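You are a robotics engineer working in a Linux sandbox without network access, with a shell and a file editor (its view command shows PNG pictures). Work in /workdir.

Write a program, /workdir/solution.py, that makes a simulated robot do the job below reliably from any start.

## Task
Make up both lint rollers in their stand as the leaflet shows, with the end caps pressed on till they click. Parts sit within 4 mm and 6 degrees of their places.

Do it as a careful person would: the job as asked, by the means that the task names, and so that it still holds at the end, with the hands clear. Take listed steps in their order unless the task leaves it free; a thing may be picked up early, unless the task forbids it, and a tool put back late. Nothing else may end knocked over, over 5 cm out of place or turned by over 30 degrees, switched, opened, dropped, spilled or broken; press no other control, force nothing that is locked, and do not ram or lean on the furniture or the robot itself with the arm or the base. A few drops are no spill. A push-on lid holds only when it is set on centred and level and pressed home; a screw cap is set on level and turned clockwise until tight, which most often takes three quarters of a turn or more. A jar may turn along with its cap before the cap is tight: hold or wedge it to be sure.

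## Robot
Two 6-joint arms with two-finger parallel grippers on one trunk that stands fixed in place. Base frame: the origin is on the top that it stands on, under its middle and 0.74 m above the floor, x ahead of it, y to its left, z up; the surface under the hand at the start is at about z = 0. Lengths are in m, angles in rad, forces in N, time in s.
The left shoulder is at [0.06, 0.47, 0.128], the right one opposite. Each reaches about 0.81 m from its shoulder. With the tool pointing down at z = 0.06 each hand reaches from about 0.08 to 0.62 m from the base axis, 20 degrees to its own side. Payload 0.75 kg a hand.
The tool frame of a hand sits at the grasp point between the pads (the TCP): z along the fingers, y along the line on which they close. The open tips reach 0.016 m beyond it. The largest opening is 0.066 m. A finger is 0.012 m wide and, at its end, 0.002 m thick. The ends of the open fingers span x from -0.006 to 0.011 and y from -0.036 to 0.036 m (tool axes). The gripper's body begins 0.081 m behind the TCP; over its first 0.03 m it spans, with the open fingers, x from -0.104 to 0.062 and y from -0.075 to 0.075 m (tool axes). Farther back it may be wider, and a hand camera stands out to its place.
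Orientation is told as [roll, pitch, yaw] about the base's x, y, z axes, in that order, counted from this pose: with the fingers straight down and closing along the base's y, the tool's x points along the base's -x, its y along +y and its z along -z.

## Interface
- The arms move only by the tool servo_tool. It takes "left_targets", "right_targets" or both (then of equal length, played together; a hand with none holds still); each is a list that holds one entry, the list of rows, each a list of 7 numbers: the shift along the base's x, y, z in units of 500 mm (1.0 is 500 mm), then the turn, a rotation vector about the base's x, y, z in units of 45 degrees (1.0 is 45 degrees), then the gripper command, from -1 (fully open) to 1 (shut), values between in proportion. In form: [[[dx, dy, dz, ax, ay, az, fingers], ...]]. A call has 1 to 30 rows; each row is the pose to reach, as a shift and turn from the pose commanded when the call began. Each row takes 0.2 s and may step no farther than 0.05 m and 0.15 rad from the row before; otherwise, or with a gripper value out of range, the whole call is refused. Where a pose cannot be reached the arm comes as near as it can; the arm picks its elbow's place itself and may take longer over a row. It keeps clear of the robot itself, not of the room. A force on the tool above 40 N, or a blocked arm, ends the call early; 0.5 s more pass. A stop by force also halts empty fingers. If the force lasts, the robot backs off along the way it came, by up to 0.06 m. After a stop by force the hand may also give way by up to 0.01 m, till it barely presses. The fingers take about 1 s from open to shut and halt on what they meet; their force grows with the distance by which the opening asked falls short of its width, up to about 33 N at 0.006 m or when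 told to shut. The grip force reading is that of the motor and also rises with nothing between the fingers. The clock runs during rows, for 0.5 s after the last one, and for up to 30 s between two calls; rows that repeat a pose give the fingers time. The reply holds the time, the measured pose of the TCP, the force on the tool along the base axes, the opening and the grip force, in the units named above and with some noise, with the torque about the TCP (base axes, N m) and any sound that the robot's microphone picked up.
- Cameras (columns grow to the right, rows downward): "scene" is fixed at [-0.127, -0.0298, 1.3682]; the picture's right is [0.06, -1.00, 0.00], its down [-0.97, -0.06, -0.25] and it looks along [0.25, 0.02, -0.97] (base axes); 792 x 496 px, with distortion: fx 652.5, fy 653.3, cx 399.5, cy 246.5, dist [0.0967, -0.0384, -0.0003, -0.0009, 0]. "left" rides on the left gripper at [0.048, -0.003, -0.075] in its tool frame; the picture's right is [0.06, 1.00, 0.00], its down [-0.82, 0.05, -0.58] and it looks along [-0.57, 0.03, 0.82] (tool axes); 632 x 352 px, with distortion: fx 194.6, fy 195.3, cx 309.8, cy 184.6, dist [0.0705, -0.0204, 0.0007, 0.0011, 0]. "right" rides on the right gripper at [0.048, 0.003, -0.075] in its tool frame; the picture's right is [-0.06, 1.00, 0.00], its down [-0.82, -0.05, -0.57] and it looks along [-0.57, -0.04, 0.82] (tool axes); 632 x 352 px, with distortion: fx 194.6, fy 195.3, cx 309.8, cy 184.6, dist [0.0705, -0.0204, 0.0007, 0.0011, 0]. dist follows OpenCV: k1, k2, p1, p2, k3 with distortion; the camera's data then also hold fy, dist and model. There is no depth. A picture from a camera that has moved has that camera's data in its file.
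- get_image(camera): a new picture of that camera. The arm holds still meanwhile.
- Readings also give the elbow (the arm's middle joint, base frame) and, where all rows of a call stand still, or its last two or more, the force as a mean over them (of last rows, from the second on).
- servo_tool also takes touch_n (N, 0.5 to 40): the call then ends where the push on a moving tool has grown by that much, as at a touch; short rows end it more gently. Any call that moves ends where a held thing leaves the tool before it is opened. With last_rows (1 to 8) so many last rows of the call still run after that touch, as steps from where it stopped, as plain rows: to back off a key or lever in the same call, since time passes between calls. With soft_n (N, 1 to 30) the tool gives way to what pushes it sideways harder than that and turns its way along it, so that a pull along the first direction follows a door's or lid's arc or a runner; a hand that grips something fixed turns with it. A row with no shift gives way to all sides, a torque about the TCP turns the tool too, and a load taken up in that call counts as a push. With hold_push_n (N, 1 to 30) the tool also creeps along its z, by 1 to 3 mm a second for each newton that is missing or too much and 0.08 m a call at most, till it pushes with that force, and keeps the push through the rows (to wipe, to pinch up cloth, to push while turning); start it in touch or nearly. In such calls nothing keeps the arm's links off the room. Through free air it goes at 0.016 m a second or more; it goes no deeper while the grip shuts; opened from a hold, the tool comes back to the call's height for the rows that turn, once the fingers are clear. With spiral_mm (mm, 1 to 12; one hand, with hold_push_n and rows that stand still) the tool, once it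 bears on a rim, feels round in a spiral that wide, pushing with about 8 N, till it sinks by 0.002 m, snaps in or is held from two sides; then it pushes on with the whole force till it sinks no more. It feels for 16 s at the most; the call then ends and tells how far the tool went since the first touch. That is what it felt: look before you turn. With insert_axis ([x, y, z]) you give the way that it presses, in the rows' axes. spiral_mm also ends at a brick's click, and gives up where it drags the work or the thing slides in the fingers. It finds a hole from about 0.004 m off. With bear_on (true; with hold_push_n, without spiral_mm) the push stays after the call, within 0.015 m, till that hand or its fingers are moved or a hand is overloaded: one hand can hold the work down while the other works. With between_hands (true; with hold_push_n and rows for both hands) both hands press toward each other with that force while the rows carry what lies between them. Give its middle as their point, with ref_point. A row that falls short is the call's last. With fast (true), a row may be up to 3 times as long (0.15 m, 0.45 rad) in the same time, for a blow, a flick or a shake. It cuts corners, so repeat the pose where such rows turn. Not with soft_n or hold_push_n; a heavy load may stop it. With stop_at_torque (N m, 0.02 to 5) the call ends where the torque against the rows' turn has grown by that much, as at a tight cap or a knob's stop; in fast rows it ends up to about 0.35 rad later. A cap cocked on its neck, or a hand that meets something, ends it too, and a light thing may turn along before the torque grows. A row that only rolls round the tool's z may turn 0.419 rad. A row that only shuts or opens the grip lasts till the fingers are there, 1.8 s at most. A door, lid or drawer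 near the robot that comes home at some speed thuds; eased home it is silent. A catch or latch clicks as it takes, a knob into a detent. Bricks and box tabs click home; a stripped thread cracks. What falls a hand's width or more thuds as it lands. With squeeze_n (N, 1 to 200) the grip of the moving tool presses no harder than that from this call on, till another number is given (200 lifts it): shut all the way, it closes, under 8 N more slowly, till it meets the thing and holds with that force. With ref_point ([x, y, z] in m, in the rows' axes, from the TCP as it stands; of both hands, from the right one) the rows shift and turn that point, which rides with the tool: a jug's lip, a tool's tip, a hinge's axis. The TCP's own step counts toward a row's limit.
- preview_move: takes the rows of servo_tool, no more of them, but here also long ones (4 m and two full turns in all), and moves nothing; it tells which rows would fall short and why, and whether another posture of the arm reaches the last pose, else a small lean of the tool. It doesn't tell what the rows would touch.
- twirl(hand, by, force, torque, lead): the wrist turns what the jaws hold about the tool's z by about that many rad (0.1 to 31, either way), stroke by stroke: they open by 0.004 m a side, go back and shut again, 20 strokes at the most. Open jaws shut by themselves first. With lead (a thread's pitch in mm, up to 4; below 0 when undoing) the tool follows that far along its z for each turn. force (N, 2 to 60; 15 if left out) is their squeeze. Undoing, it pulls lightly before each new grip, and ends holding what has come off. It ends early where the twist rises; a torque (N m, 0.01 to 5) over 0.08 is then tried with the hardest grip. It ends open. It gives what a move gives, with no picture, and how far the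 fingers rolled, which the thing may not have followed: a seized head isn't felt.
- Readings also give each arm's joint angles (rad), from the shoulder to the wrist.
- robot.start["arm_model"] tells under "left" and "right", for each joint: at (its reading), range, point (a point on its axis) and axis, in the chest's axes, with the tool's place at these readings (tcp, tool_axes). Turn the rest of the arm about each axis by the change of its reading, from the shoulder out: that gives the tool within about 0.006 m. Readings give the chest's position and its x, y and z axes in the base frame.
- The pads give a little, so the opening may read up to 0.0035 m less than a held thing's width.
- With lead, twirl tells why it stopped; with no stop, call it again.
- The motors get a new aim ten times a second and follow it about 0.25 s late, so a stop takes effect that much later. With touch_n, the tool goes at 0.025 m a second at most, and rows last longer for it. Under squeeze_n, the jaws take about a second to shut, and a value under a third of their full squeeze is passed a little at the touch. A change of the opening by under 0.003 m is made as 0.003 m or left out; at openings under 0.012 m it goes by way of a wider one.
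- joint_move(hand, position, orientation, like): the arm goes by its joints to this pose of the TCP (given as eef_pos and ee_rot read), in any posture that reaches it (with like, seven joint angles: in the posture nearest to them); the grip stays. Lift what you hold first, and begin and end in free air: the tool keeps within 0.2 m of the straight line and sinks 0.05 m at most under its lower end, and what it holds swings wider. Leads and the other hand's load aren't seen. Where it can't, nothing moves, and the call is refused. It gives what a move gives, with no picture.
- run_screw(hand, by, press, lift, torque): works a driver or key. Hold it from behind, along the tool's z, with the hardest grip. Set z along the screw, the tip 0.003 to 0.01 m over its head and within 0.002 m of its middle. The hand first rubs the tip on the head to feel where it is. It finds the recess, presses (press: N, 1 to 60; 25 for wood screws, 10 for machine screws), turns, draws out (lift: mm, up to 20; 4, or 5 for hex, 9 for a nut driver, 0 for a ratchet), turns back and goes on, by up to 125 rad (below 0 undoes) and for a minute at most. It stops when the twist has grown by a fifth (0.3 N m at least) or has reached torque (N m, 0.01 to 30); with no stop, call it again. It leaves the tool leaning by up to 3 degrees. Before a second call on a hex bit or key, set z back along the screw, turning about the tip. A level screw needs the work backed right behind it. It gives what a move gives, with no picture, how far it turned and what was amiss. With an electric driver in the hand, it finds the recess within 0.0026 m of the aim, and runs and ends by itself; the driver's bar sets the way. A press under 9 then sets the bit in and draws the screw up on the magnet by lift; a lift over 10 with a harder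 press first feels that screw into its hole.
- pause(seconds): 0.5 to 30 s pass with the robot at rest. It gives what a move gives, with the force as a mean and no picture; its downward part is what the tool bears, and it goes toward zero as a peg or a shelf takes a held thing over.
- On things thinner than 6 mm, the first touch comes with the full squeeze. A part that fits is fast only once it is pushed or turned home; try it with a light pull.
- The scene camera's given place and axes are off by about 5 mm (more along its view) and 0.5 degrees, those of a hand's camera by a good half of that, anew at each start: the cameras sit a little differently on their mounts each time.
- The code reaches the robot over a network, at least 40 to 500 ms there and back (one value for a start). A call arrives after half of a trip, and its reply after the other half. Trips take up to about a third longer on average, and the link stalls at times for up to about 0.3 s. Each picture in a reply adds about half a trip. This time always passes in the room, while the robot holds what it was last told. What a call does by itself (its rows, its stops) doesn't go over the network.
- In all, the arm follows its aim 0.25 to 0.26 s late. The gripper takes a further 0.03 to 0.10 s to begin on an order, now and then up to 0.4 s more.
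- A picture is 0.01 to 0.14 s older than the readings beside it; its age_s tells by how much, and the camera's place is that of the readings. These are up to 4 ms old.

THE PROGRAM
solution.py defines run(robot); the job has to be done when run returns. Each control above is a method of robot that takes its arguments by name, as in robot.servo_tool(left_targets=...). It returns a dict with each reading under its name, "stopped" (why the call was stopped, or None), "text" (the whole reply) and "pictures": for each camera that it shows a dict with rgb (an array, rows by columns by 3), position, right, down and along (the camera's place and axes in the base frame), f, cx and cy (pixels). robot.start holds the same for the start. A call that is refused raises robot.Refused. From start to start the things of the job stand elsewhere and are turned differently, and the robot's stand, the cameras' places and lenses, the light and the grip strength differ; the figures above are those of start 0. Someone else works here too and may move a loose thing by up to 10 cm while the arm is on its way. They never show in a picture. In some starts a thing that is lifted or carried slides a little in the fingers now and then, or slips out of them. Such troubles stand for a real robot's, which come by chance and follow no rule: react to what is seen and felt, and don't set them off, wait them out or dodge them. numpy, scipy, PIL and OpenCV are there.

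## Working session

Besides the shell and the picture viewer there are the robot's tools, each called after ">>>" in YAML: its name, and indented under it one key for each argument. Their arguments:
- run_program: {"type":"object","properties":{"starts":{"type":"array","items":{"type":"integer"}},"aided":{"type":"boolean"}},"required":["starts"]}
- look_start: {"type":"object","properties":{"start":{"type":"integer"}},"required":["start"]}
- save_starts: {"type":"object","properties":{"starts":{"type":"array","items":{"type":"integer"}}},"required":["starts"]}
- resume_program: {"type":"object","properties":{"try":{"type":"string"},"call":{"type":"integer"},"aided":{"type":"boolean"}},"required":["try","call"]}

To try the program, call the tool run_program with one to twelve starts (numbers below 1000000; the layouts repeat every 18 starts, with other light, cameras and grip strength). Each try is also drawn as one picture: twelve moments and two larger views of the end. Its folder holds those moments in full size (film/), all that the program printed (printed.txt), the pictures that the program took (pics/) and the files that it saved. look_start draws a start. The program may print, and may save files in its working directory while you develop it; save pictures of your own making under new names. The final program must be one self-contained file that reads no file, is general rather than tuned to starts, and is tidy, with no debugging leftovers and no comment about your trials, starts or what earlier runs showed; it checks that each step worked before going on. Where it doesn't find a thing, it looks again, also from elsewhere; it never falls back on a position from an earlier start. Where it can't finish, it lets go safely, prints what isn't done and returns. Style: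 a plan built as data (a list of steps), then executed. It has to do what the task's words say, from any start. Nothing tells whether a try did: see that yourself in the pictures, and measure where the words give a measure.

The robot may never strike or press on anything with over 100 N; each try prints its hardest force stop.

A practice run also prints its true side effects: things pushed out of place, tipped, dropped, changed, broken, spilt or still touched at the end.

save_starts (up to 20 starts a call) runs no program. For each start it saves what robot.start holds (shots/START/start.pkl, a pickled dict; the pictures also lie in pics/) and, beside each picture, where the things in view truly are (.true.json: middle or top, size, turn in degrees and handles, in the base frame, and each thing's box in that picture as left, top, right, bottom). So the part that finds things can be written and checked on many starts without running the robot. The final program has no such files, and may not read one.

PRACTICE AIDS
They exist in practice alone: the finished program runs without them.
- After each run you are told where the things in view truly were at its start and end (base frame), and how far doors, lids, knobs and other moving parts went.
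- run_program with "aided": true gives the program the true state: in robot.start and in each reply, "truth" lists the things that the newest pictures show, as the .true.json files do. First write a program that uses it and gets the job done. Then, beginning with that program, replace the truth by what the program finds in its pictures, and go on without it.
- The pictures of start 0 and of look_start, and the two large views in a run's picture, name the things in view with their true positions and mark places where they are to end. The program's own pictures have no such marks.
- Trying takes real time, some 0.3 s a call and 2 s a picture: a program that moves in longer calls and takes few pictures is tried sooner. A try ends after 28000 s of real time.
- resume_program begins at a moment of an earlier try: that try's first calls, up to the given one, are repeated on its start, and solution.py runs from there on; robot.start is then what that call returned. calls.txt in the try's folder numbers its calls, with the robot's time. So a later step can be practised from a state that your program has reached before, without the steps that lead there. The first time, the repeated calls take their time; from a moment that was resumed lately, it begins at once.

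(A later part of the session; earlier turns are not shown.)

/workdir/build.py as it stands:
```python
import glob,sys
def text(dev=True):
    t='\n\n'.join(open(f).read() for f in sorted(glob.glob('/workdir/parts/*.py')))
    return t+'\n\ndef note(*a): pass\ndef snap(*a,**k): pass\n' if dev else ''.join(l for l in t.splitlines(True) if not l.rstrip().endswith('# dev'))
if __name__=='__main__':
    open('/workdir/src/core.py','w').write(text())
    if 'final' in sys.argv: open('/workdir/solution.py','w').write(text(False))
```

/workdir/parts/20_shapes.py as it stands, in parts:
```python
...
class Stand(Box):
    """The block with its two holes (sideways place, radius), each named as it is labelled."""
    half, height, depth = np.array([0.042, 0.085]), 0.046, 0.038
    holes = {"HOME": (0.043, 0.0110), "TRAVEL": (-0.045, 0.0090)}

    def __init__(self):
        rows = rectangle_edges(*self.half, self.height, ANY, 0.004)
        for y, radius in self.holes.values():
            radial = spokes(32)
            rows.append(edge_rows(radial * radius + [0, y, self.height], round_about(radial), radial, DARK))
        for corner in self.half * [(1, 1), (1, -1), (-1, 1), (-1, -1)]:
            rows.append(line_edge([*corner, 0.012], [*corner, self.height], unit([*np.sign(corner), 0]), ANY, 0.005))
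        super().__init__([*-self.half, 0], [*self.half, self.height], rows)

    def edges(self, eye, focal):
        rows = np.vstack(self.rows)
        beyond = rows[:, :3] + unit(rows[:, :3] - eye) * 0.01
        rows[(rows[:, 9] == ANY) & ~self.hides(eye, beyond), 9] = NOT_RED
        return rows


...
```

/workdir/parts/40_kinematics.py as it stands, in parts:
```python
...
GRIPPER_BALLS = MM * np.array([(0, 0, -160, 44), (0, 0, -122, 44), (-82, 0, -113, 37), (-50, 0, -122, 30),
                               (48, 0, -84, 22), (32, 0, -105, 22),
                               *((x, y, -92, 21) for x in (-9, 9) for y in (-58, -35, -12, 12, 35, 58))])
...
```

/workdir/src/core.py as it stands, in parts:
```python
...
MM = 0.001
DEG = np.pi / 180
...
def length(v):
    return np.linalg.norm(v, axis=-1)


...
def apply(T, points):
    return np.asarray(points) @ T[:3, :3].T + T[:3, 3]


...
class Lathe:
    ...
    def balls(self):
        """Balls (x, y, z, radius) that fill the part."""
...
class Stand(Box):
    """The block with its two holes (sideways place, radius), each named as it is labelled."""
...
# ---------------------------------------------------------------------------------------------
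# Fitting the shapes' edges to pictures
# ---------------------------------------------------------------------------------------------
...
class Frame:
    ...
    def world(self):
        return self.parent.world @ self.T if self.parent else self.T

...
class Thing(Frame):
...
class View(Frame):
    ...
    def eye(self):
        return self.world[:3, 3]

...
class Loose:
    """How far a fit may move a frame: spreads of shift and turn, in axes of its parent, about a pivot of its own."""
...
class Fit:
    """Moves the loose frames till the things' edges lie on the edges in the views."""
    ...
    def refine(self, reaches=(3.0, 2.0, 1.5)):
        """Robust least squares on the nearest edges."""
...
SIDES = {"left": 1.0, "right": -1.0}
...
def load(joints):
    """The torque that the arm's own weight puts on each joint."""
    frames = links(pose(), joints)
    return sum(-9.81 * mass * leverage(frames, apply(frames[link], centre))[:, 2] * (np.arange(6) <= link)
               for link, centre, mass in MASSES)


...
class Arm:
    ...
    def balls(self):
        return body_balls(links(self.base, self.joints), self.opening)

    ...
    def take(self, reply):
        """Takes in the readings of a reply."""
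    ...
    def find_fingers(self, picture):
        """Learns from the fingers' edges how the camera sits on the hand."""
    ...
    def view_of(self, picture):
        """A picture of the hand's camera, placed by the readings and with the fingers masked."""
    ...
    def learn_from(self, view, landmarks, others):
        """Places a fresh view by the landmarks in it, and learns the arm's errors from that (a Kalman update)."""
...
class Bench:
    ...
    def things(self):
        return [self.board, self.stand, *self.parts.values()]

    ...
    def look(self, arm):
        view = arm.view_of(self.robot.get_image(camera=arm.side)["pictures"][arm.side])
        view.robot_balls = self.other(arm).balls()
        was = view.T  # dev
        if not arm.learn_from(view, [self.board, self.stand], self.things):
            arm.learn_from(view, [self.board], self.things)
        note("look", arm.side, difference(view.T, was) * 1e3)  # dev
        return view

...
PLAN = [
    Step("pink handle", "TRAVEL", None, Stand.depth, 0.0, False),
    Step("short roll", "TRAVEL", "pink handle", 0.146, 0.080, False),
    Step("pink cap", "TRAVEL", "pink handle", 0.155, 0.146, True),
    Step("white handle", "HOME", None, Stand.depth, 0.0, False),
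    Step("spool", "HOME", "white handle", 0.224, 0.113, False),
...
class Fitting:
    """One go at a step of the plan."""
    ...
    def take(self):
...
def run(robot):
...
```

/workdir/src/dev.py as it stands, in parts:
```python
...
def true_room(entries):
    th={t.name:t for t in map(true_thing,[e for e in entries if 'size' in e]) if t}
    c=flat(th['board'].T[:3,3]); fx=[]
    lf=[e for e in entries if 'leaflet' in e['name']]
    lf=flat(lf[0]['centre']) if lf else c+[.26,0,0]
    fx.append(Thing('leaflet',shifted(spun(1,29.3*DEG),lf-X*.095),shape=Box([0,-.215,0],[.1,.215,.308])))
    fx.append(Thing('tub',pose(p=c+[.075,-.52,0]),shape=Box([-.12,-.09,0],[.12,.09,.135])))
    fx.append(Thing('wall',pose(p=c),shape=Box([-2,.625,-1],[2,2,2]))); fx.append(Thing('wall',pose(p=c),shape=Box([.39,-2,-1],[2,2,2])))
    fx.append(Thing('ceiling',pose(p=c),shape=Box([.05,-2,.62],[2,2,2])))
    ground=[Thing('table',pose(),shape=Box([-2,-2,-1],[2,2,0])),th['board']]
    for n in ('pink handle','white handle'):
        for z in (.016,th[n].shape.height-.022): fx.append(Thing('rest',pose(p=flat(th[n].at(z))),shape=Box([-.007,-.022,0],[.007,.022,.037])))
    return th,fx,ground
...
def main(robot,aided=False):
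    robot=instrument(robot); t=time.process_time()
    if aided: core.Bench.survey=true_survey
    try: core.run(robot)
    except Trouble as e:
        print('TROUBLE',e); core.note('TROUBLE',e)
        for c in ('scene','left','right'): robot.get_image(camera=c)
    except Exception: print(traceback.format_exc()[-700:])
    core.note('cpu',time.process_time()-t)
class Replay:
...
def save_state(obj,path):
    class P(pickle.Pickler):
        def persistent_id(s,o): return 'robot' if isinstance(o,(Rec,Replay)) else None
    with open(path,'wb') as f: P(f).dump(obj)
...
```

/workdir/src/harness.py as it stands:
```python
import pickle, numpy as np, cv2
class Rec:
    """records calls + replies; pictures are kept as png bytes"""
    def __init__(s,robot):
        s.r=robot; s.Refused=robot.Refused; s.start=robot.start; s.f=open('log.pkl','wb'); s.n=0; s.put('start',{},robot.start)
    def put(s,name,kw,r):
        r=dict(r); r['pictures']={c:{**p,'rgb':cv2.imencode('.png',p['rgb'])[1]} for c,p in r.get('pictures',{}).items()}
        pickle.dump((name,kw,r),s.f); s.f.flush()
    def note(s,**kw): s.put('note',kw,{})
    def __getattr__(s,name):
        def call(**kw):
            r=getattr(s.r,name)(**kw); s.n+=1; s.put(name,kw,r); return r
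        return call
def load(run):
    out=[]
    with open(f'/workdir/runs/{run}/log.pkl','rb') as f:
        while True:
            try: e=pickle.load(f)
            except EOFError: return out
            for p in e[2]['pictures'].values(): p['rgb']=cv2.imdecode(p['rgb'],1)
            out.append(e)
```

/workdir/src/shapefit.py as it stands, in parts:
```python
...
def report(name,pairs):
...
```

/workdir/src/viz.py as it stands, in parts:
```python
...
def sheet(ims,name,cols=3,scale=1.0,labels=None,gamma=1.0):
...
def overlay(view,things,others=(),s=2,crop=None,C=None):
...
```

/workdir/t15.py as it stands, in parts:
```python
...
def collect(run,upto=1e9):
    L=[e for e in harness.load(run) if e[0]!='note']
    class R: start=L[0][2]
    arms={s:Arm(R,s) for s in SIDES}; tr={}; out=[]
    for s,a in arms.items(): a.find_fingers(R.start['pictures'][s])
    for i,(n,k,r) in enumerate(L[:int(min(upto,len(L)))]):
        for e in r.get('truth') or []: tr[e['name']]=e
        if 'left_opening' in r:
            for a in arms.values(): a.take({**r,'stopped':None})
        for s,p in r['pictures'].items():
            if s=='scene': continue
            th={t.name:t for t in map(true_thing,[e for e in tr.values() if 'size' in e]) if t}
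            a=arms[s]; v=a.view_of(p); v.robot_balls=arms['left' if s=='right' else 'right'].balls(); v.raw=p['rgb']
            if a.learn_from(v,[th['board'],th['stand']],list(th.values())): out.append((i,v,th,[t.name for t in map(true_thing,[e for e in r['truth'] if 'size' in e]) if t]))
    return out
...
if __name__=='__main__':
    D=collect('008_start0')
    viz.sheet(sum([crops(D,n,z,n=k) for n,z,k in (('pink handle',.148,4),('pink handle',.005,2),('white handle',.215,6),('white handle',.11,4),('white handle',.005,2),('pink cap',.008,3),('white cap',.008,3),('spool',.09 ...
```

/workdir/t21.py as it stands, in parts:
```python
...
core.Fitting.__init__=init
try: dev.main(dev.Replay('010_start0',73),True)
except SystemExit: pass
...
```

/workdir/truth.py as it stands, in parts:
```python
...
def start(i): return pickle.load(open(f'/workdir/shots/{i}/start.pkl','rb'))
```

```bash
cd /workdir && grep TAP runs/011*/out.txt | cut -c1-150
```

```text
5 TAP 0 start [-0.4 -0.3 41.5]
5 TAP dq [  0.1  39.    0.2 -11.3 -31.4  26.4]
6 TAP 0 0 [-0.2 -0.6 41.8] err [-0.5  0.6  1.7 -0.8 -5.7  2.8]
7 TAP 0 1 [-0.6 -0.7 39.4] err [-0.1  0.2  2.3 -0.5 -3.3  2.2]
8 TAP 0 2 [-0.3 -1.4 36. ] err [-0.3  1.1  1.7  3.2  1.5 -3.3]
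9 TAP 0 3 [-0.1 -1.5 34.6] err [ 0.8  0.1  0.8  7.9  1.2 -6.1]
10 TAP 0 4 [-0.2 -1.6 32.4] err [-0.7 -1.7  1.7  4.3  5.3 -6. ]
11 TAP 0 5 [-1.3  0.  31.3] err [-0.  -0.1  1.7 -4.4 -0.8  4.2]
13 TAP 0 end [-1.1  0.2 31.5] [ 0.4  0.3  0. ]
18 TAP 1 start [-0.4 -0.9 41.1]
19 TAP 1 0 [-0.3 -0.6 41.2] err [ 1.5  2.1 -1.4  3.  -3.6  0.1]
20 TAP 1 1 [-0.4 -0.9 39.8] err [ 0.4 -1.2  0.5  0.4 -1.4 -0.3]
21 TAP 1 2 [-0.2 -1.2 37.3] err [ 0.8 -1.3 -0.5  4.3  1.5 -4.4]
22 TAP 1 3 [-0.2 -1.2 35.5] err [ 2.1 -1.7 -1.2  8.2  1.8 -6.7]
23 TAP 1 4 [-0.9 -0.1 34.2] err [-0.1 -1.3  0.5 -6.2 -1.8  2. ]
24 TAP 1 5 [-0.6 -0.4 31.7] err [-1.2 -1.4  0.1 -5.3  1.1  0.2]
26 TAP 1 end [-0.5 -0.2 31.6] [ 0.2  0.1  0. ]
31 TAP 2 start [-0.2 -0.2 40.8]
32 TAP 2 0 [ 0.1 -0.3 41. ] err [-0.   1.3  1.1  0.5 -5.3  3.5]
33 TAP 2 1 [ 0.4 -0.6 39.3] err [-0.3  0.3  1.3  1.8 -5.   0.2]
34 TAP 2 2 [-0.3 -0.9 36.5] err [ 2.  -0.9  1.2  6.2  0.7 -5.3]
35 TAP 2 3 [-0.3 -1.3 34.1] err [ 1.8 -0.7  1.9  6.4  1.5 -6.1]
36 TAP 2 4 [-0.7 -0.3 32.6] err [-1.3 -1.9  2.3 -6.2  3.9 -2.1]
37 TAP 2 5 [-0.5 -0.4 29.8] err [-0.1  1.   0.9 -0.7  2.2 -2. ]
39 TAP 2 end [-0.6  0.  29.8] [-0.   0.2  0. ]
45 TAP 3 start [-0.6  0.3 40.8]
46 TAP 3 0 [-0.1  0.3 40.7] err [ 0.5  2.5  0.5  2.  -5.8  0.5]
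47 TAP 3 1 [  0.    0.1  38.2] err [ 0.8  2.9 -0.4  4.5 -3.2 -2.1]
48 TAP 3 2 [-0.   0.1 37. ] err [-0.1 -0.   0.5  2.1 -1.5 -3.1]
49 TAP 3 3 [-0.  -0.4 34.4] err [ 0.3 -0.2  0.7  4.5  0.8 -6.1]
50 TAP 3 4 [ 0.1 -0.6 31.8] err [-0.1  0.4  0.6  4.9  3.  -7.6]
51 TAP 3 5 [  0.5   0.4  31.7] err [-3.4 -1.5  0.5 -3.9 -0.4  0.1]
53 TAP 3 end [-0.2 -0.1 32. ] [-0.4  0.7  0. ]
63 TAP 4 start [-0.6 -0.6 38.6]
64 TAP 4 0 [-0.8 -0.4 39.1] err [ 1.2 -0.  -0.3  1.8 -1.8  0.1]
65 TAP 4 1 [-0.9 -1.  36.4] err [ 1.1 -1.8 -0.1  3.7  4.7 -4.8]
66 TAP 4 2 [-0.7 -0.7 34.4] err [ 0.9 -0.7 -1.2  3.6  4.  -5.7]
67 TAP 4 3 [-0.8 -0.6 33.5] err [ 1.3 -3.9 -0.9  4.5  4.9 -5.9]
68 TAP 4 4 [-0.5 -0.6 31.5] err [ 0.5 -2.3 -0.6  2.7  0.9 -2.4]
69 TAP 4 5 [-0.7 -0.3 30.3] err [ 1.  -5.6 -1.4  3.5  5.1 -7. ]
71 TAP 4 end [-0.6  0.  30.1] [-0.3  0.1  0. ]
77 TAP 5 start [-0.8 -0.8 40.5]
78 TAP 5 0 [-0.4 -0.5 41.2] err [ 0.8  1.7  0.5  0.8 -7.8  2.8]
79 TAP 5 1 [-0.3 -0.8 37.8] err [ 0.6  5.1 -0.   1.9 -7.5  2.7]
80 TAP 5 2 [-0.6 -0.9 36.7] err [ 1.   1.3  0.9  2.1 -5.5  1.9]
81 TAP 5 3 [-0.1 -1.  34.7] err [ 0.8  0.4 -0.5  5.4 -1.8 -3. ]
82 TAP 5 4 [-0.3 -0.8 33.4] err [ 1.3 -2.9 -1.1  7.1  1.9 -4.5]
83 TAP 5 5 [ 0.  -1.1 30.8] err [-0.6 -2.2 -0.6  4.6  3.4 -5. ]
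85 TAP 5 end [-0.3 -0.9 31.5] [-0.1  0.2  0. ]
92 TAP 6 start [-0.3 -0.9 40.9]
93 TAP 6 0 [ 0.1 -0.8 40.6] err [  0.3   6.4  -0.2   1.5 -10.5   5.8]
94 TAP 6 1 [-0.2 -0.7 38.8] err [ -0.4   6.2   0.9  -2.5 -11.4   7.8]
95 TAP 6 2 [-0.8 -0.4 37.4] err [ 1.8  2.  -0.2  1.9 -5.2  3. ]
96 TAP 6 3 [-1.  -0.6 34.3] err [ 1.9  4.6  0.3  1.  -5.6  3.3]
97 TAP 6 4 [-1.  -0.6 32.9] err [ 2.4  1.4 -0.3  2.9 -1.6 -2. ]
98 TAP 6 5 [-0.9 -0.7 31.2] err [ 2.9 -1.  -1.1  6.8  2.5 -4.7]
100 TAP 6 end [-1.3 -0.4 31.8] [ 0.1 -0.1  0. ]
106 TAP 7 start [-0.6 -0.1 39.5]
107 TAP 7 0 [-0.3  0.4 39.8] err [ 1.2  3.6 -2.2  4.2 -5.7  2.5]
108 TAP 7 1 [-0.2  0.5 38.7] err [ 1.   1.4 -1.6  3.  -6.2  1.8]
109 TAP 7 2 [  0.2   0.2  37.1] err [-0.6 -0.7 -1.6  2.3 -3.4 -0.6]
110 TAP 7 3 [  0.6   0.2  36.9] err [-0.1 -5.1 -2.   5.6 -3.  -4.9]
111 TAP 7 4 [  1.    0.5  36.7] err [-0.3 -7.4 -2.3  4.9 -6.7 -7.5]
112 TAP 7 5 [  0.2   0.6  31.4] err [-3.1 -2.6 -1.5 -4.1  0.4 -0.7]
114 TAP 7 end [-0.7 -0.1 31.8] [-0.7  0.7  0. ]
119 TAP 8 start [  0.7   0.2  41.3]
120 TAP 8 0 [  0.7   0.3  41.6] err [ 1.8  0.9 -1.3  4.7 -1.8 -1.6]
121 TAP 8 1 [  0.9   0.3  39.1] err [ 1.   3.4 -1.   3.1 -5.   2. ]
122 TAP 8 2 [  0.7   0.4  37.7] err [ 2.3  1.2 -1.4  5.3 -2.9 -1.9]
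123 TAP 8 3 [  0.9   0.7  37.7] err [ 1.7 -3.2 -1.5  2.9 -2.9 -6.2]
124 TAP 8 4 [  1.2   1.1  37.6] err [ 1.1 -8.6 -2.2  3.3 -0.1 -8.7]
125 TAP 8 5 [  1.9   1.4  37.4] err [  1.4 -10.8  -4.    7.7  -2.2  -8.7]
127 TAP 8 end [  0.7   1.   37.7] [-0.7  0.2  0. ]
134 TAP 9 start [-0.3 -1.3 41.3]
135 TAP 9 0 [-0.6 -0.6 42. ] err [ 0.4  1.2 -0.9 -1.8 -3.9  2.8]
136 TAP 9 1 [-0.3 -0.4 40.2] err [-0.5  0.5 -1.8 -2.2 -2.5  3.1]
137 TAP 9 2 [-0.3 -0.3 38.6] err [-0.6 -1.1 -1.7 -1.7 -1.2  3.1]
138 TAP 9 3 [-0.4  0.2 37.4] err [ 0.2 -1.8 -2.9 -0.9 -2.1  3.6]
139 TAP 9 4 [-0.2 -0.1 35.4] err [-0.5 -1.7 -1.9 -1.6 -3.4  4.3]
140 TAP 9 5 [-0.2 -0.2 32.5] err [ 0.5 -0.3 -3.1  2.1 -1.3  2.6]
142 TAP 9 end [-0.1 -0.1 32.7] [ 0.   0.4  0. ]
151 TAP 10 start [ 0.  -1.  40.8]
152 TAP 10 0 [ 0.2 -0.7 41.4] err [ 0.4  0.4 -1.   2.7 -2.   1.8]
153 TAP 10 1 [-0.  -0.6 40.5] err [ 0.2 -5.1 -0.6  3.   3.9 -0.9]
154 TAP 10 2 [ 0.4 -0.7 37.4] err [-2.  -1.1 -0.6 -0.8  1.2  3.5]
155 TAP 10 3 [ 0.2 -0.4 36.4] err [-0.5 -4.8 -1.6  1.8  4.9 -1.8]
156 TAP 10 4 [ 0.3 -0.8 33.1] err [ 0.1 -0.4 -1.5  4.   1.4  0.1]
157 TAP 10 5 [ 0.1 -0.8 31.5] err [ 0.9 -2.1 -1.2  5.2  2.4 -1. ]
159 TAP 10 end [ 0.2 -0.5 31.9] [ 0.1  0.3  0. ]
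165 TAP 11 start [ 0.6 -0.5 40.2]
166 TAP 11 0 [ 0.6 -0.1 40.4] err [ 0.1  1.4 -0.7  0.4 -3.4  4.9]
167 TAP 11 1 [ 0.8 -0.2 39.1] err [ 0.5 -1.7 -1.3  2.8  0.3 -0.8]
168 TAP 11 2 [ 0.6 -0.  37.6] err [ 1.7 -1.5 -1.1  3.6 -3.   1.4]
169 TAP 11 3 [  0.5   0.3  37.4] err [ 2.6 -5.8 -1.4  5.  -2.6 -1.9]
170 TAP 11 4 [  1.1   0.9  37.3] err [ 2.8 -8.  -3.3  5.9 -5.2 -5.3]
171 TAP 11 5 [  1.7   1.6  37.2] err [  2.2 -10.5  -5.2   6.3  -6.8  -5.6]
173 TAP 11 end [  0.4   0.4  37.5] [-0.5  0.7  0. ]
183 TAP 12 start [-0.7 -0.  41.8]
184 TAP 12 0 [-0.9  0.4 42.4] err [ 1.7 -0.7 -1.2  2.9 -0.4  0.9]
185 TAP 12 1 [-0.4  0.  39.4] err [-0.4  0.4 -1.1  1.4  2.2 -0.5]
186 TAP 12 2 [  0.2   0.1  38.1] err [-3.2 -1.4 -1.4 -2.2  3.6 -0.4]
187 TAP 12 3 [  0.6   0.4  37. ] err [-3.2 -2.7 -2.6 -1.1  3.2 -3.2]
188 TAP 12 4 [  1.    0.9  37. ] err [-2.2 -4.6 -4.2  1.4 -1.1 -5. ]
189 TAP 12 5 [  1.5   1.3  37.1] err [-2.4 -5.9 -4.9  1.4 -7.5 -3.8]
191 TAP 12 end [  0.4   0.4  37.4] [-0.5  1.   0. ]
198 TAP 13 start [-0.7 -0.1 42.3]
199 TAP 13 0 [-0.5  0.3 42.3] err [-0.4  0.6 -1.4 -1.   0.9 -2.8]
200 TAP 13 1 [-0.3  0.5 41.1] err [-1.2 -3.4 -2.5 -0.7  7.1 -6.5]
201 TAP 13 2 [-0.3  0.3 39.1] err [ 0.4 -2.8 -2.8  3.8  4.6 -5.3]
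202 TAP 13 3 [  0.    0.4  37.5] err [-0.3 -3.7 -3.1  3.3  5.4 -7.2]
203 TAP 13 4 [  0.2   0.5  37.4] err [ 0.2 -6.9 -2.6  3.3  1.8 -9.6]
204 TAP 13 5 [  0.6   0.5  37.1] err [ 1.  -8.1 -3.1  6.5 -3.6 -8.1]
206 TAP 13 end [  0.5   0.4  37.5] [ 0.1  0.   0. ]
211 TAP 14 start [-0.1 -0.6 40.9]
212 TAP 14 0 [-1.1 -0.4 40.2] err [ 4.3  2.7 -0.9  4.1 -1.7  1. ]
213 TAP 14 1 [-1.1 -0.4 38.9] err [ 4.6 -0.2 -0.5  4.8 -0.1 -1.7]
214 TAP 14 2 [-1.2 -0.2 38.5] err [ 4.4 -5.4  0.1  4.   2.4 -2.5]
215 TAP 14 3 [-0.9 -0.2 36.9] err [ 3.9 -6.7 -0.6  5.   4.1 -3.7]
216 TAP 14 4 [-1.  -0.7 33.8] err [ 4.7 -3.7 -0.   6.6  2.3 -3.9]
217 TAP 14 5 [-0.6 -0.2 31.5] err [ 3.3 -2.1 -1.7  4.4  2.5 -4.1]
219 TAP 14 end [-0.7  0.  31.7] [-0.5  0.3  0. ]
229 TAP 15 start [ 0.8 -0.2 41.9]
230 TAP 15 0 [  1.4   0.2  41.8] err [-0.8  4.2 -2.3  0.1 -5.6  2.1]
231 TAP 15 1 [  0.4   0.8  40.6] err [ 2.8  1.4 -3.   3.1 -3.2 -0.6]
232 TAP 15 2 [  0.6   0.6  38.6] err [ 2.8  2.7 -3.   4.1 -6.   1.1]
233 TAP 15 3 [  0.7   0.6  37.5] err [ 3.4  0.3 -3.2  5.8 -5.4 -1.3]
234 TAP 15 4 [  1.1   1.1  37.5] err [ 2.6 -3.8 -4.1  4.9 -5.5 -4.4]
235 TAP 15 5 [  1.4   1.2  37.2] err [ 0.5 -9.2 -2.9  1.  -3.3 -5.7]
237 TAP 15 end [  0.8   0.9  37.6] [-0.1  0.1  0. ]
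```

```bash
cd /workdir && cp solution.py exp_tap.py && cat > t22.py <<'E'
import sys; sys.path.insert(0,'src')
import dev, core, os, viz, shapefit
from core import *
import exp_tap
os.makedirs('/tmp/rp',exist_ok=True); os.chdir('/tmp/rp')
ims=[]; pairs=[[],[]]; sp=[[],[]]
oi=dev.instrument
def inst(r):
    r=oi(r)
    def snap(tag,views,things,others):
        st=things[-1]; p=apply(st.world,[0,-.045,.046])
        if r.n in (5,13,119,127,173,206): ims.append(viz.overlay(views[0],things,others,s=10,crop=(p+Z*.004,25))[::-1,::-1]); ims.append(viz.overlay(views[0],[],others,s=10,crop=(p+Z*.004,25))[::-1,::-1])
        fr=lambda t: Thing(t.name,t.world.copy(),shape=t.shape)
        for k in (0,1):
            pairs[k].append((views[k],fr(things[0]),[fr(st)])); sp[k].append((views[k],fr(st),[fr(things[0])]))
    core.snap=snap
    return r
dev.instrument=inst
try: exp_tap.run(dev.Replay('011_start0'))
except SystemExit: pass
viz.sheet(ims,'a',4,.9)
np.set_printoptions(precision=2)
for k in (0,1): shapefit.report('stand',sp[k]); shapefit.report('pink handle',pairs[k])
E
python3 t22.py
```

```text
stand
  side 0 1 [ 0.04 -0.01] [ 0.38  0.05]
  side 0 -1 [-0.28 -0.12] [ 0.13  0.06]
  side 1 1 [-0.75  0.21] [ 1.88  0.17]
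  side 1 -1 [-0.07  0.02] [ 0.08  0.04]
   HOME [-0.58 -1.24 -0.28] [ 0.15  0.29  0.1 ]
   TRAVEL [-0.1  -0.33  0.04] [ 0.14  0.14  0.08]
pink handle
  rim z=1.0 r=7.9 dz,dr [-0.01 -0.01] [ 0.02  0.07] 331
  rim z=77.0 r=17.5 dz,dr [-0.1   0.11] [ 0.14  0.13] 454
  rim z=80.0 r=17.5 dz,dr [-0.25  0.63] [ 0.27  0.23] 457
  rim z=144.0 r=10.8 dz,dr [ 0.56  0.01] [ 0.28  0.11] 408
  flank 7:7.94 16:7.88 27:7.83 37:7.94
  flank 43:8.04
  flank
  flank 71:7.60
  flank 75:8.07
  flank
  flank 97:10.81 106:10.62 118:10.62 128:10.63 139:10.80
  flank
  flank
stand
  side 0 1 [ 0.44 -0.37] [ 2.29  1.34]
  side 0 -1 [-0.21 -0.17] [ 1.36  1.97]
  side 1 1 [ 0.1   0.26] [ 0.73  2.19]
  side 1 -1 [-0.38  0.25] [ 2.67  1.12]
   HOME [-0.26 -0.39  0.12] [ 0.1   0.06  0.06]
   TRAVEL [-0.06 -1.29 -0.01] [ 0.1   0.14  0.07]
pink handle
  rim z=1.0 r=7.9 dz,dr [-0.06 -0.35] [ 0.3   0.38] 147
  rim z=77.0 r=17.5 dz,dr [-0.24  0.19] [ 0.05  0.37] 556
  rim z=80.0 r=17.5 dz,dr [ 0.14 -0.5 ] [ 0.04  0.2 ] 912
  flank 7:7.72 16:7.71 27:7.72 37:7.65
  flank 45:7.72 53:9.58
  flank 59:9.89
  flank 69:8.53
  flank 75:8.22
  flank 78:17.76
  flank 85:10.94 97:10.94 106:10.93 118:10.94 127:10.92 135:10.84
  flank
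  flank
```

View /workdir/pics/a.png

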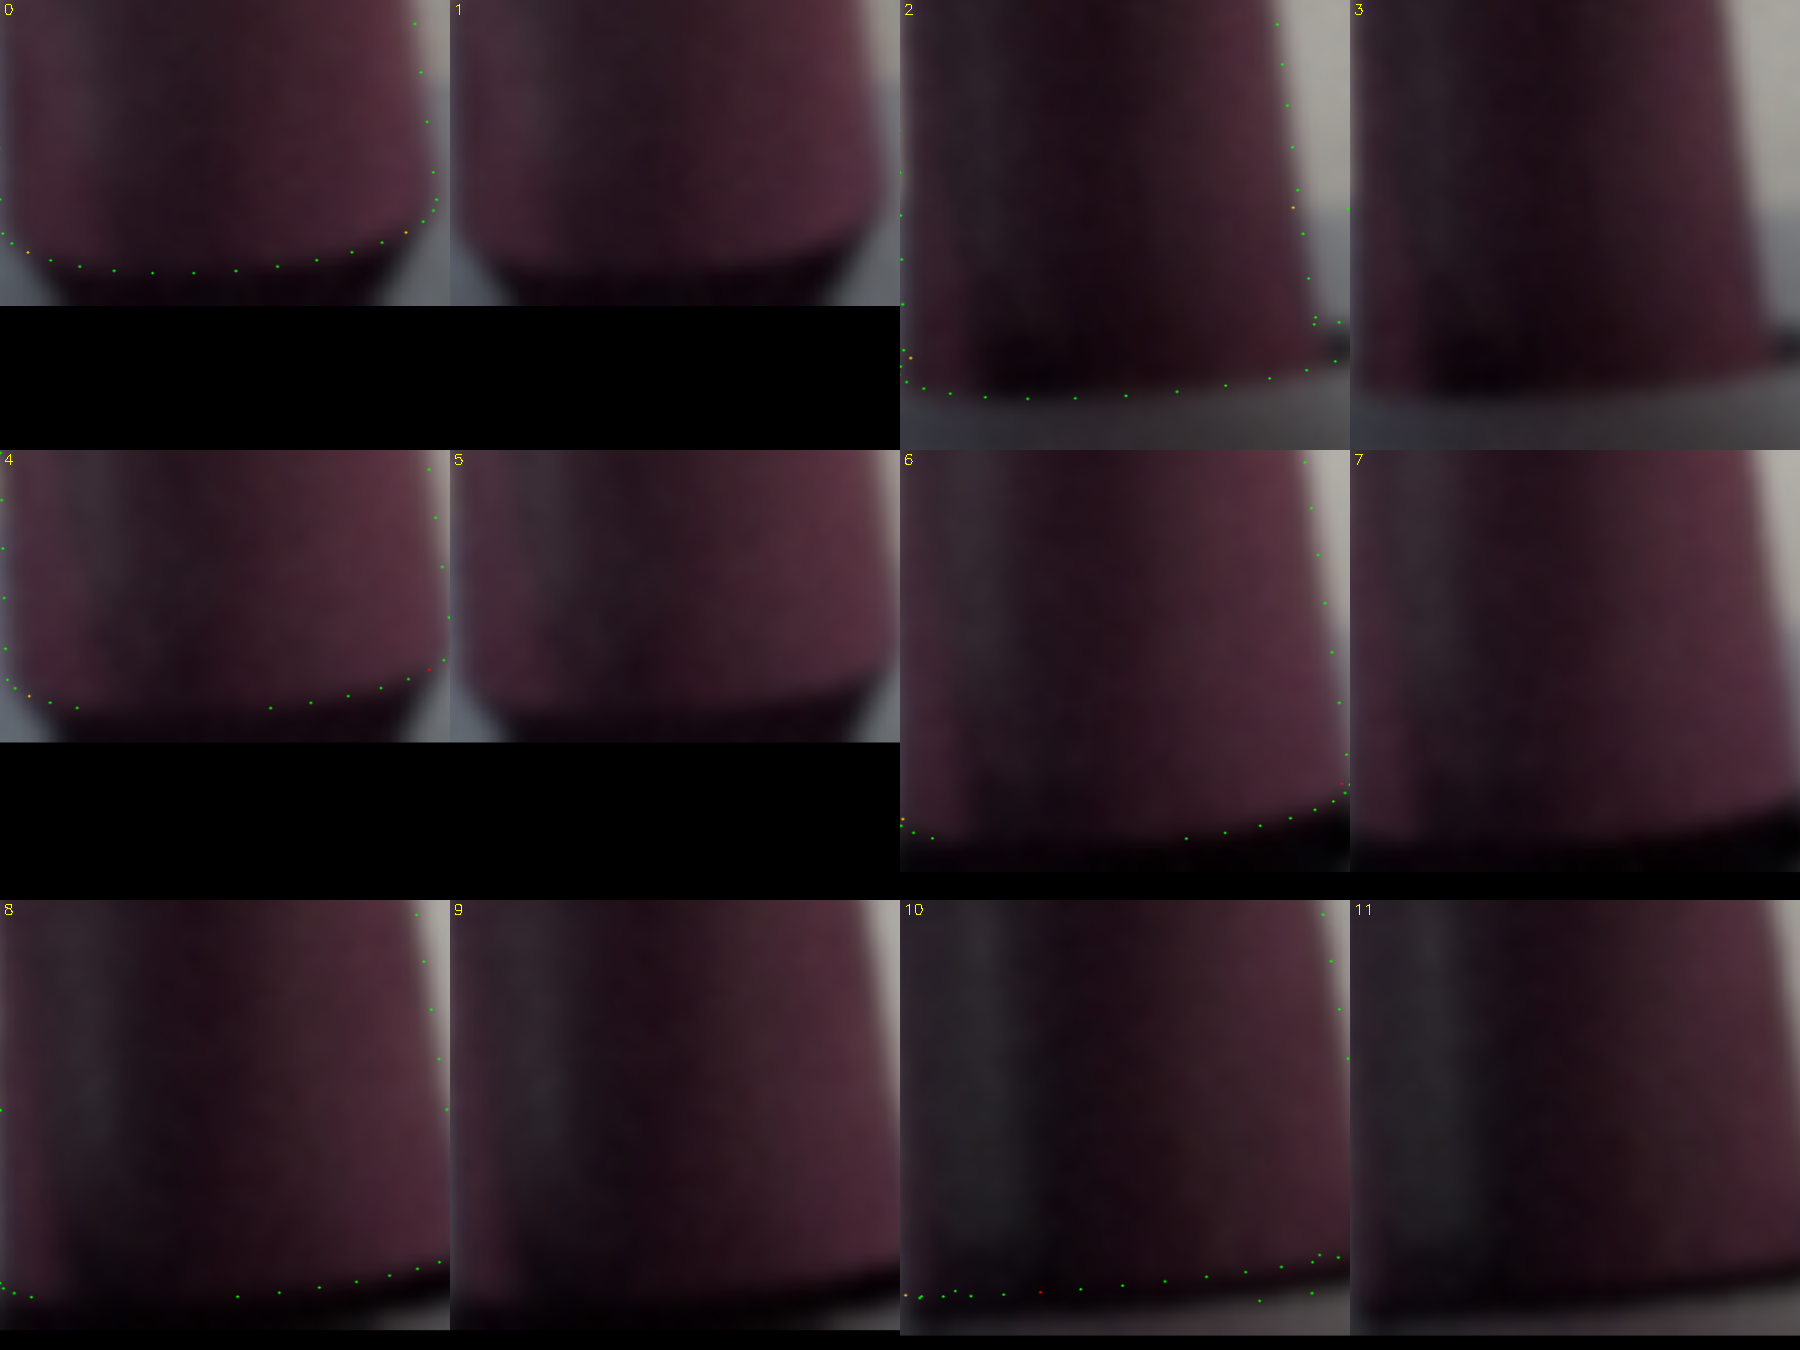

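```bash
cd /workdir && cat t15.py; cat > t23.py <<'E'
import sys; sys.path.insert(0,'src')
import harness, shapefit, dev
from core import *
np.set_printoptions(precision=2)
class R: pass
data=[]
for run in ('008_start0','010_start0'):
    L=harness.load(run); r=R(); r.start=L[0][2]
    arms={s:Arm(r,s) for s in SIDES}
    for s,a in arms.items(): a.find_fingers(r.start['pictures'][s])
    tr={}
    for i,(n,k,rep) in enumerate(L[:215]):
        for e in rep.get('truth') or []: tr[e['name']]=e
        if 'left_opening' in rep and not rep['stopped']:
            for a in arms.values(): a.take(rep)
        if n=='get_image' and k['camera']!='scene':
            th,_,_=dev.true_room(list(tr.values())); a=arms[k['camera']]; v=a.view_of(rep['pictures'][k['camera']]); v.robot_balls=arms['left' if a.side=='right' else 'right'].balls()
            if a.learn_from(v,[th['board'],th['stand']],th.values()) and v.eye[2]>.1 and length(v.eye-th['stand'].T[:3,3])<.3: data.append((v,th['stand'],list(th.values())))
    del L
print(len(data))
Stand.holes={"HOME": (0.042, 0.0110), "TRAVEL": (-0.046, 0.0090)}
for v,s,o in data:
    s.shape=Stand(); Fit([v],[s],[Loose(v,1*MM,.2*DEG)],o).refine()
for side in (1,-1):
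    shapefit.report('stand',[d for d in data if side*(d[0].eye[1]+.032)>0])
E
python3 t23.py
```

```text
# collect registered views + truth from a run, for refining the shapes
import sys,os,pickle; sys.path.insert(0,'/workdir/src')
from dev import *; import harness
def collect(run,upto=1e9):
    L=[e for e in harness.load(run) if e[0]!='note']
    class R: start=L[0][2]
    arms={s:Arm(R,s) for s in SIDES}; tr={}; out=[]
    for s,a in arms.items(): a.find_fingers(R.start['pictures'][s])
    for i,(n,k,r) in enumerate(L[:int(min(upto,len(L)))]):
        for e in r.get('truth') or []: tr[e['name']]=e
        if 'left_opening' in r:
            for a in arms.values(): a.take({**r,'stopped':None})
        for s,p in r['pictures'].items():
            if s=='scene': continue
            th={t.name:t for t in map(true_thing,[e for e in tr.values() if 'size' in e]) if t}
            a=arms[s]; v=a.view_of(p); v.robot_balls=arms['left' if s=='right' else 'right'].balls(); v.raw=p['rgb']
            if a.learn_from(v,[th['board'],th['stand']],list(th.values())): out.append((i,v,th,[t.name for t in map(true_thing,[e for e in r['truth'] if 'size' in e]) if t]))
    return out
def crops(D,name,z,half=.022,n=12,px=300):
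    ims=[]
    for i,v,th,seen in D:
        t=th[name]; P=t.at(z)
        if name in seen and v.shows(P[None],[x for x in th.values() if x is not t])[0]:
            d=unit(P-v.eye); up=unit(t.axis-d*(d@t.axis)); rt=np.cross(d,up); g=np.linspace(-half,half,px)
            W=P+g[None,:,None]*rt-g[:,None,None]*up; c=length(P-v.eye)/max(1e-3,abs(up@t.axis))**2
            ims.append((c,i,cv2.remap(v.raw,*v.project(W).astype(np.float32).transpose(2,0,1),cv2.INTER_CUBIC)))
    ims.sort(key=lambda x:x[0]); out=[]
    for x in ims:
        if all(abs(x[1]-y[1])>12 for y in out): out.append(x)
    return [x[2] for x in out[:n]]
if __name__=='__main__':
    D=collect('008_start0')
    viz.sheet(sum([crops(D,n,z,n=k) for n,z,k in (('pink handle',.148,4),('pink handle',.005,2),('white handle',.215,6),('white handle',.11,4),('white handle',.005,2),('pink cap',.008,3),('white cap',.008,3),('spool',.095,3),('spool',.005,3))],[]),'a',6,gamma=.75)
76
stand
  side 0 1 [-0.22  0.1 ] [ 0.19  0.16]
  side 0 -1 [-0.04  0.06] [ 0.04  0.08]
  side 1 1 [-0.09 -0.14] [ 0.04  0.14]
  side 1 -1 [ 0.09  0.04] [ 0.22  0.15]
   HOME [-0.02  0.49  0.27] [ 0.06  0.04  0.04]
   TRAVEL [ 0.11 -0.17  0.19] [ 0.09  0.1   0.07]
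stand
  side 0 1 [-0.25  0.15] [ 0.13  0.12]
  side 0 -1 [-0.09 -0.11] [ 0.05  0.07]
  side 1 1 [-0.15  0.12] [ 0.27  0.18]
  side 1 -1 [-0.    0.09] [ 0.05  0.08]
   HOME [ 0.04  0.2  -0.53] [ 0.08  0.09  0.06]
   TRAVEL [-0.16  0.19  0.22] [ 0.08  0.1   0.07]
```

```bash
cd /workdir && sed -i 's/holes = {"HOME": (0.043, 0.0110), "TRAVEL": (-0.045, 0.0090)}/holes = {"HOME": (0.0423, 0.0111), "TRAVEL": (-0.046, 0.0091)}/' parts/20_shapes.py && sed -i 's/(48, 0, -84, 22), (32, 0, -105, 22),/(53, 0, -84, 30), (32, 0, -105, 22),/' parts/40_kinematics.py && python3 build.py && cat t11.py && time python3 t11.py 2>&1 | tail -30
cat >> src/dev.py <<'E'
def checkpoints():
    old=core.Fitting.__init__
    def init(s,bench,step):
        save_state(bench,f'state_{bench.robot.n:03d}_{core.PLAN.index(step)}.pkl'); old(s,bench,step)
    core.Fitting.__init__=init
E
python3 - <<'E'
s=open('/workdir/src/dev.py').read()
s=s.replace("    if aided: core.Bench.survey=true_survey\n","    if aided: core.Bench.survey=true_survey\n    checkpoints()\n")
open('/workdir/src/dev.py','w').write(s)
E
cat > stub_aided.py <<'E'
import sys; sys.path.insert(0,'/workdir/src')
import dev
def run(robot): dev.main(robot,True)
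E
cp stub_aided.py solution.py
```

```text
import sys,time; sys.path.insert(0,'src')
from dev import *; from truth import *
np.set_printoptions(precision=2,suppress=True,linewidth=190)
S=[('pink handle','TRAVEL',0,40),('short roll','TRAVEL',82,73),('pink cap','TRAVEL',147,8),('white handle','HOME',0,40),('spool','HOME',113.5,110),('long roll','HOME',113.5,110),('white cap','HOME',216,8),('cover','HOME',109,123)]
for i in map(int,sys.argv[1:]):
    class R: start=start(i)
    arms={s:Arm(R,s) for s in SIDES}; th,fx,ground=true_room(list(truth(i).values())); done={'HOME':[],'TRAVEL':[]}
    for n,h,z,tr in S:
        t0=time.time(); p=th[n]; seat=shifted(th['stand'].T,[0,Stand.holes[h][0],.006+z*MM]); ben=[th['stand'],*done[h]]
        obs=[t for t in th.values() if t not in (p,th['board'],*ben)]+fx+OWN_BODY
        T=[plan_transfer(a,p,seat,tr*MM,obs+[as_obstacle(o,parked(o))],ground,ben) for a,o in zip(arms.values(),list(arms.values())[::-1])]
        b=min(T,key=lambda t:t.cost); t1=time.time()
        if b.arm is None: print(i,n,'NONE'); p.T=seat; done[h].append(p); continue
        a=b.arm; a.reading=parked(a); r1=route(a,b.take_joints[0],obs+ground+ben+[p]); a.reading=b.take_joints[-1]; a.held=Thing(n,inv(b.take)); a.opening=2*p.shape.radius
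        r2=route(a,b.give_joints[0],obs+ground+ben); a.held=None; a.opening=.066
        print(i,n.ljust(12),a.side[0],np.array([t.cost for t in T]),'R'*b.reverse,'slope %.0f h %.0f'%(np.arcsin(-b.take[2,2])/DEG,b.take[2,3]*1e3),b.take_joints[3],b.give_joints[0],len(r1),len(r2),'%.1f %.1f'%(t1-t0,time.time()-t1))
        p.T=seat; done[h].append(p)
real	0m0.333s
user	0m0.485s
sys	0m0.044s
```

```bash
cd /workdir && sed -i 's/,.006+z\*MM/,.008+z*MM/' t11.py && time python3 t11.py $(seq 0 17) 2>&1 | grep -E "handle|NONE|Error" | cut -c1-140
```

```text
0 pink handle  r [ inf  2.7]  slope 15 h 61 [ 0.96  0.4   1.8  -0.06  1.51  1.05] [ 1.32  0.05  2.43  0.78 -0.77 -0.47] 1 2 0.4 0.1
0 white handle l [ 1.14  9.02]  slope 15 h 77 [-0.84  0.15  2.11 -0.47  0.93 -0.52] [-0.91  0.19  2.13  1.05 -0.75 -0.71] 1 2 0.2 0.1
1 pink handle  r [  inf  1.06]  slope 25 h 62 [ 0.72  0.24  2.01  0.3   1.24  0.57] [ 1.3  -0.02  2.36  1.08 -0.53 -0.78] 2 3 0.4 0.1
1 white handle l [ 0.86  6.95]  slope 15 h 77 [-0.84  0.15  2.11 -0.47  0.93 -0.52] [-1.05  0.14  2.22  0.47 -0.57 -0.34] 1 2 0.2 0.1
2 pink handle  r [  inf  0.93]  slope 15 h 61 [ 0.62  0.35  1.78  0.16  1.23  0.55] [ 0.99  0.15  2.28  0.35 -0.62 -0.23] 2 2 0.3 0.1
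2 white handle l [ 1.04   inf]  slope 15 h 77 [-0.66  0.35  1.8  -0.41  1.09 -0.41] [-0.82  0.29  1.99  0.91 -0.62 -0.67] 1 2 0.1 0.0
3 pink handle  r [  inf  1.11]  slope 15 h 61 [ 0.79  0.55  1.46  0.01  1.49  0.82] [ 1.07  0.25  2.11  0.51 -0.59 -0.36] 2 3 0.3 0.1
3 white handle l [ 1.29   inf]  slope 25 h 77 [-0.52  0.37  1.81 -0.45  1.27 -0.26] [-0.56  0.5   1.5  -1.18  1.36  1.95] 1 2 0.1 0.1
4 pink handle  r [  inf  0.98]  slope 15 h 61 [ 0.62  0.4   1.81  0.71  0.99  0.13] [ 1.13  0.36  1.93  0.68 -0.55 -0.51] 1 2 0.4 0.1
4 white handle l [ 0.88   inf]  slope 15 h 77 [-0.56  0.26  1.92 -0.15  1.19 -0.49] [-0.93  0.05  2.35 -0.25 -0.58  0.17] 1 3 0.1 0.2
5 pink handle  r [  inf  1.12]  slope 25 h 62 [ 0.72  0.24  2.01  0.3   1.24  0.58] [ 0.78  0.03  2.28 -1.38 -0.71  0.92] 1 2 0.4 0.1
5 white handle l [ 0.86   inf]  slope 15 h 77 [-0.84  0.15  2.11 -0.47  0.93 -0.52] [-1.05  0.14  2.22  0.47 -0.57 -0.34] 1 2 0.2 0.1
6 pink handle  r [  inf  1.31]  slope 15 h 61 [ 0.71  0.45  1.65  0.41  1.12  0.48] [ 0.76  0.45  1.77 -1.29 -0.81  0.91] 1 3 0.3 0.1
6 white handle l [ 0.85   inf]  slope 15 h 77 [-0.44  0.2   2.02 -0.39  1.08 -0.19] [-0.93  0.05  2.35 -0.25 -0.58  0.17] 1 2 0.1 0.1
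7 pink handle  r [  inf  1.35]  slope 25 h 62 [ 0.74  0.64  1.33  0.29  1.51  0.67] [ 0.69  0.68  1.24  1.2   1.28 -1.82] 1 2 0.3 0.1
7 white handle l [ 0.97   inf]  slope 15 h 77 [-0.66  0.35  1.8   0.04  1.36 -0.71] [-0.93  0.05  2.35 -0.25 -0.58  0.17] 1 2 0.1 0.1
8 pink handle  r [  inf  1.54]  slope 35 h 63 [ 0.68  0.52  1.63  0.19  1.62  0.7 ] [ 0.63  0.46  1.51  0.95  1.47 -1.99] 1 2 0.4 0.1
8 white handle l [ 1.22   inf]  slope 15 h 77 [-0.74  0.24  1.97 -0.44  1.   -0.45] [-0.8   0.28  2.    1.21 -0.8  -0.82] 1 2 0.1 0.1
9 pink handle  r [  inf  1.31]  slope 25 h 62 [ 0.66  0.53  1.52  0.26  1.45  0.58] [ 0.79  0.24  1.99 -1.25 -0.49  0.98] 2 3 0.3 0.2
9 white handle l [ 1.29   inf]  slope 25 h 77 [-0.52  0.37  1.81 -0.45  1.27 -0.26] [-0.56  0.5   1.5  -1.18  1.36  1.95] 1 2 0.1 0.1
10 pink handle  r [  inf  1.13]  slope 15 h 61 [ 0.78  0.16  2.11  0.46  0.94  0.46] [ 0.87  0.19  2.21 -1.03 -0.81  0.64] 1 2 0.4 0.0
10 white handle l [ 0.97   inf]  slope 15 h 77 [-0.73  0.05  2.24 -0.46  0.93 -0.4 ] [-0.96  0.03  2.38  0.59 -0.64 -0.4 ] 1 2 0.1 0.1
11 pink handle  r [  inf  0.93]  slope 15 h 61 [ 0.58  0.18  2.08  0.43  1.01  0.29] [ 1.14  0.09  2.37  0.56 -0.69 -0.36] 1 3 0.4 0.1
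11 white handle l [ 0.99   inf]  slope 15 h 77 [-0.74  0.24  1.97 -0.44  1.   -0.45] [-1.22  0.21  2.11 -0.79 -0.61  0.57] 1 2 0.1 0.0
12 pink handle  r [ inf  1.2]  slope 25 h 62 [ 0.64  0.35  1.85  0.49  1.2   0.34] [ 0.78  0.22  2.01 -1.47 -0.7   1.04] 1 2 0.4 0.1
12 white handle l [ 1.42   inf]  slope 15 h 77 [-0.91  0.47  1.66  0.09  1.58 -1.  ] [-1.16  0.09  2.28 -0.65 -0.63  0.45] 3 2 0.2 0.2
13 pink handle  r [  inf  1.12]  slope 25 h 62 [ 0.72  0.24  2.01  0.3   1.24  0.58] [ 0.78  0.03  2.28 -1.38 -0.71  0.92] 1 3 0.4 0.1
13 white handle l [ 0.86   inf]  slope 15 h 77 [-0.84  0.15  2.11 -0.47  0.93 -0.52] [-1.05  0.14  2.22  0.47 -0.57 -0.34] 1 2 0.2 0.1
14 pink handle  r [  inf  1.15]  slope 25 h 62 [ 0.99  0.36  1.84  0.23  1.4   0.96] [ 1.02  0.06  2.25 -1.15 -0.54  0.84] 1 2 0.5 0.1
14 white handle l [ 0.89   inf]  slope 15 h 77 [-0.97  0.05  2.21 -0.25  1.04 -0.82] [-1.13 -0.04  2.47  0.31 -0.61 -0.21] 1 2 0.2 0.1
15 pink handle  r [  inf  1.06]  slope 25 h 62 [ 0.72  0.24  2.01  0.3   1.24  0.57] [ 1.3  -0.02  2.36  1.08 -0.53 -0.78] 1 2 0.4 0.1
15 white handle l [ 0.87  6.95]  slope 15 h 77 [-0.84  0.15  2.11 -0.47  0.93 -0.52] [-1.05  0.14  2.22  0.47 -0.57 -0.34] 1 2 0.2 0.1
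16 pink handle  r [ inf  1.3]  slope 25 h 62 [ 0.58  0.46  1.66  0.46  1.3   0.33] [ 0.61  0.58  1.42  1.2   1.32 -1.93] 1 2 0.4 0.1
16 white handle l [ 1.29   inf]  slope 25 h 77 [-0.52  0.37  1.81 -0.45  1.27 -0.26] [-0.56  0.5   1.5  -1.18  1.36  1.95] 1 2 0.1 0.1
17 pink handle  r [  inf  1.12]  slope 25 h 62 [ 0.82  0.33  1.87  0.33  1.27  0.67] [ 0.89  0.13  2.14 -1.33 -0.62  0.95] 1 2 0.4 0.1
17 white handle l [ 1.14   inf]  slope 25 h 77 [-0.67  0.15  2.15 -0.52  1.11 -0.31] [-0.83  0.04  2.21  1.42 -0.66 -1.02] 1 3 0.1 0.1
real	1m36.995s
user	1m35.343s
sys	0m1.791s
```

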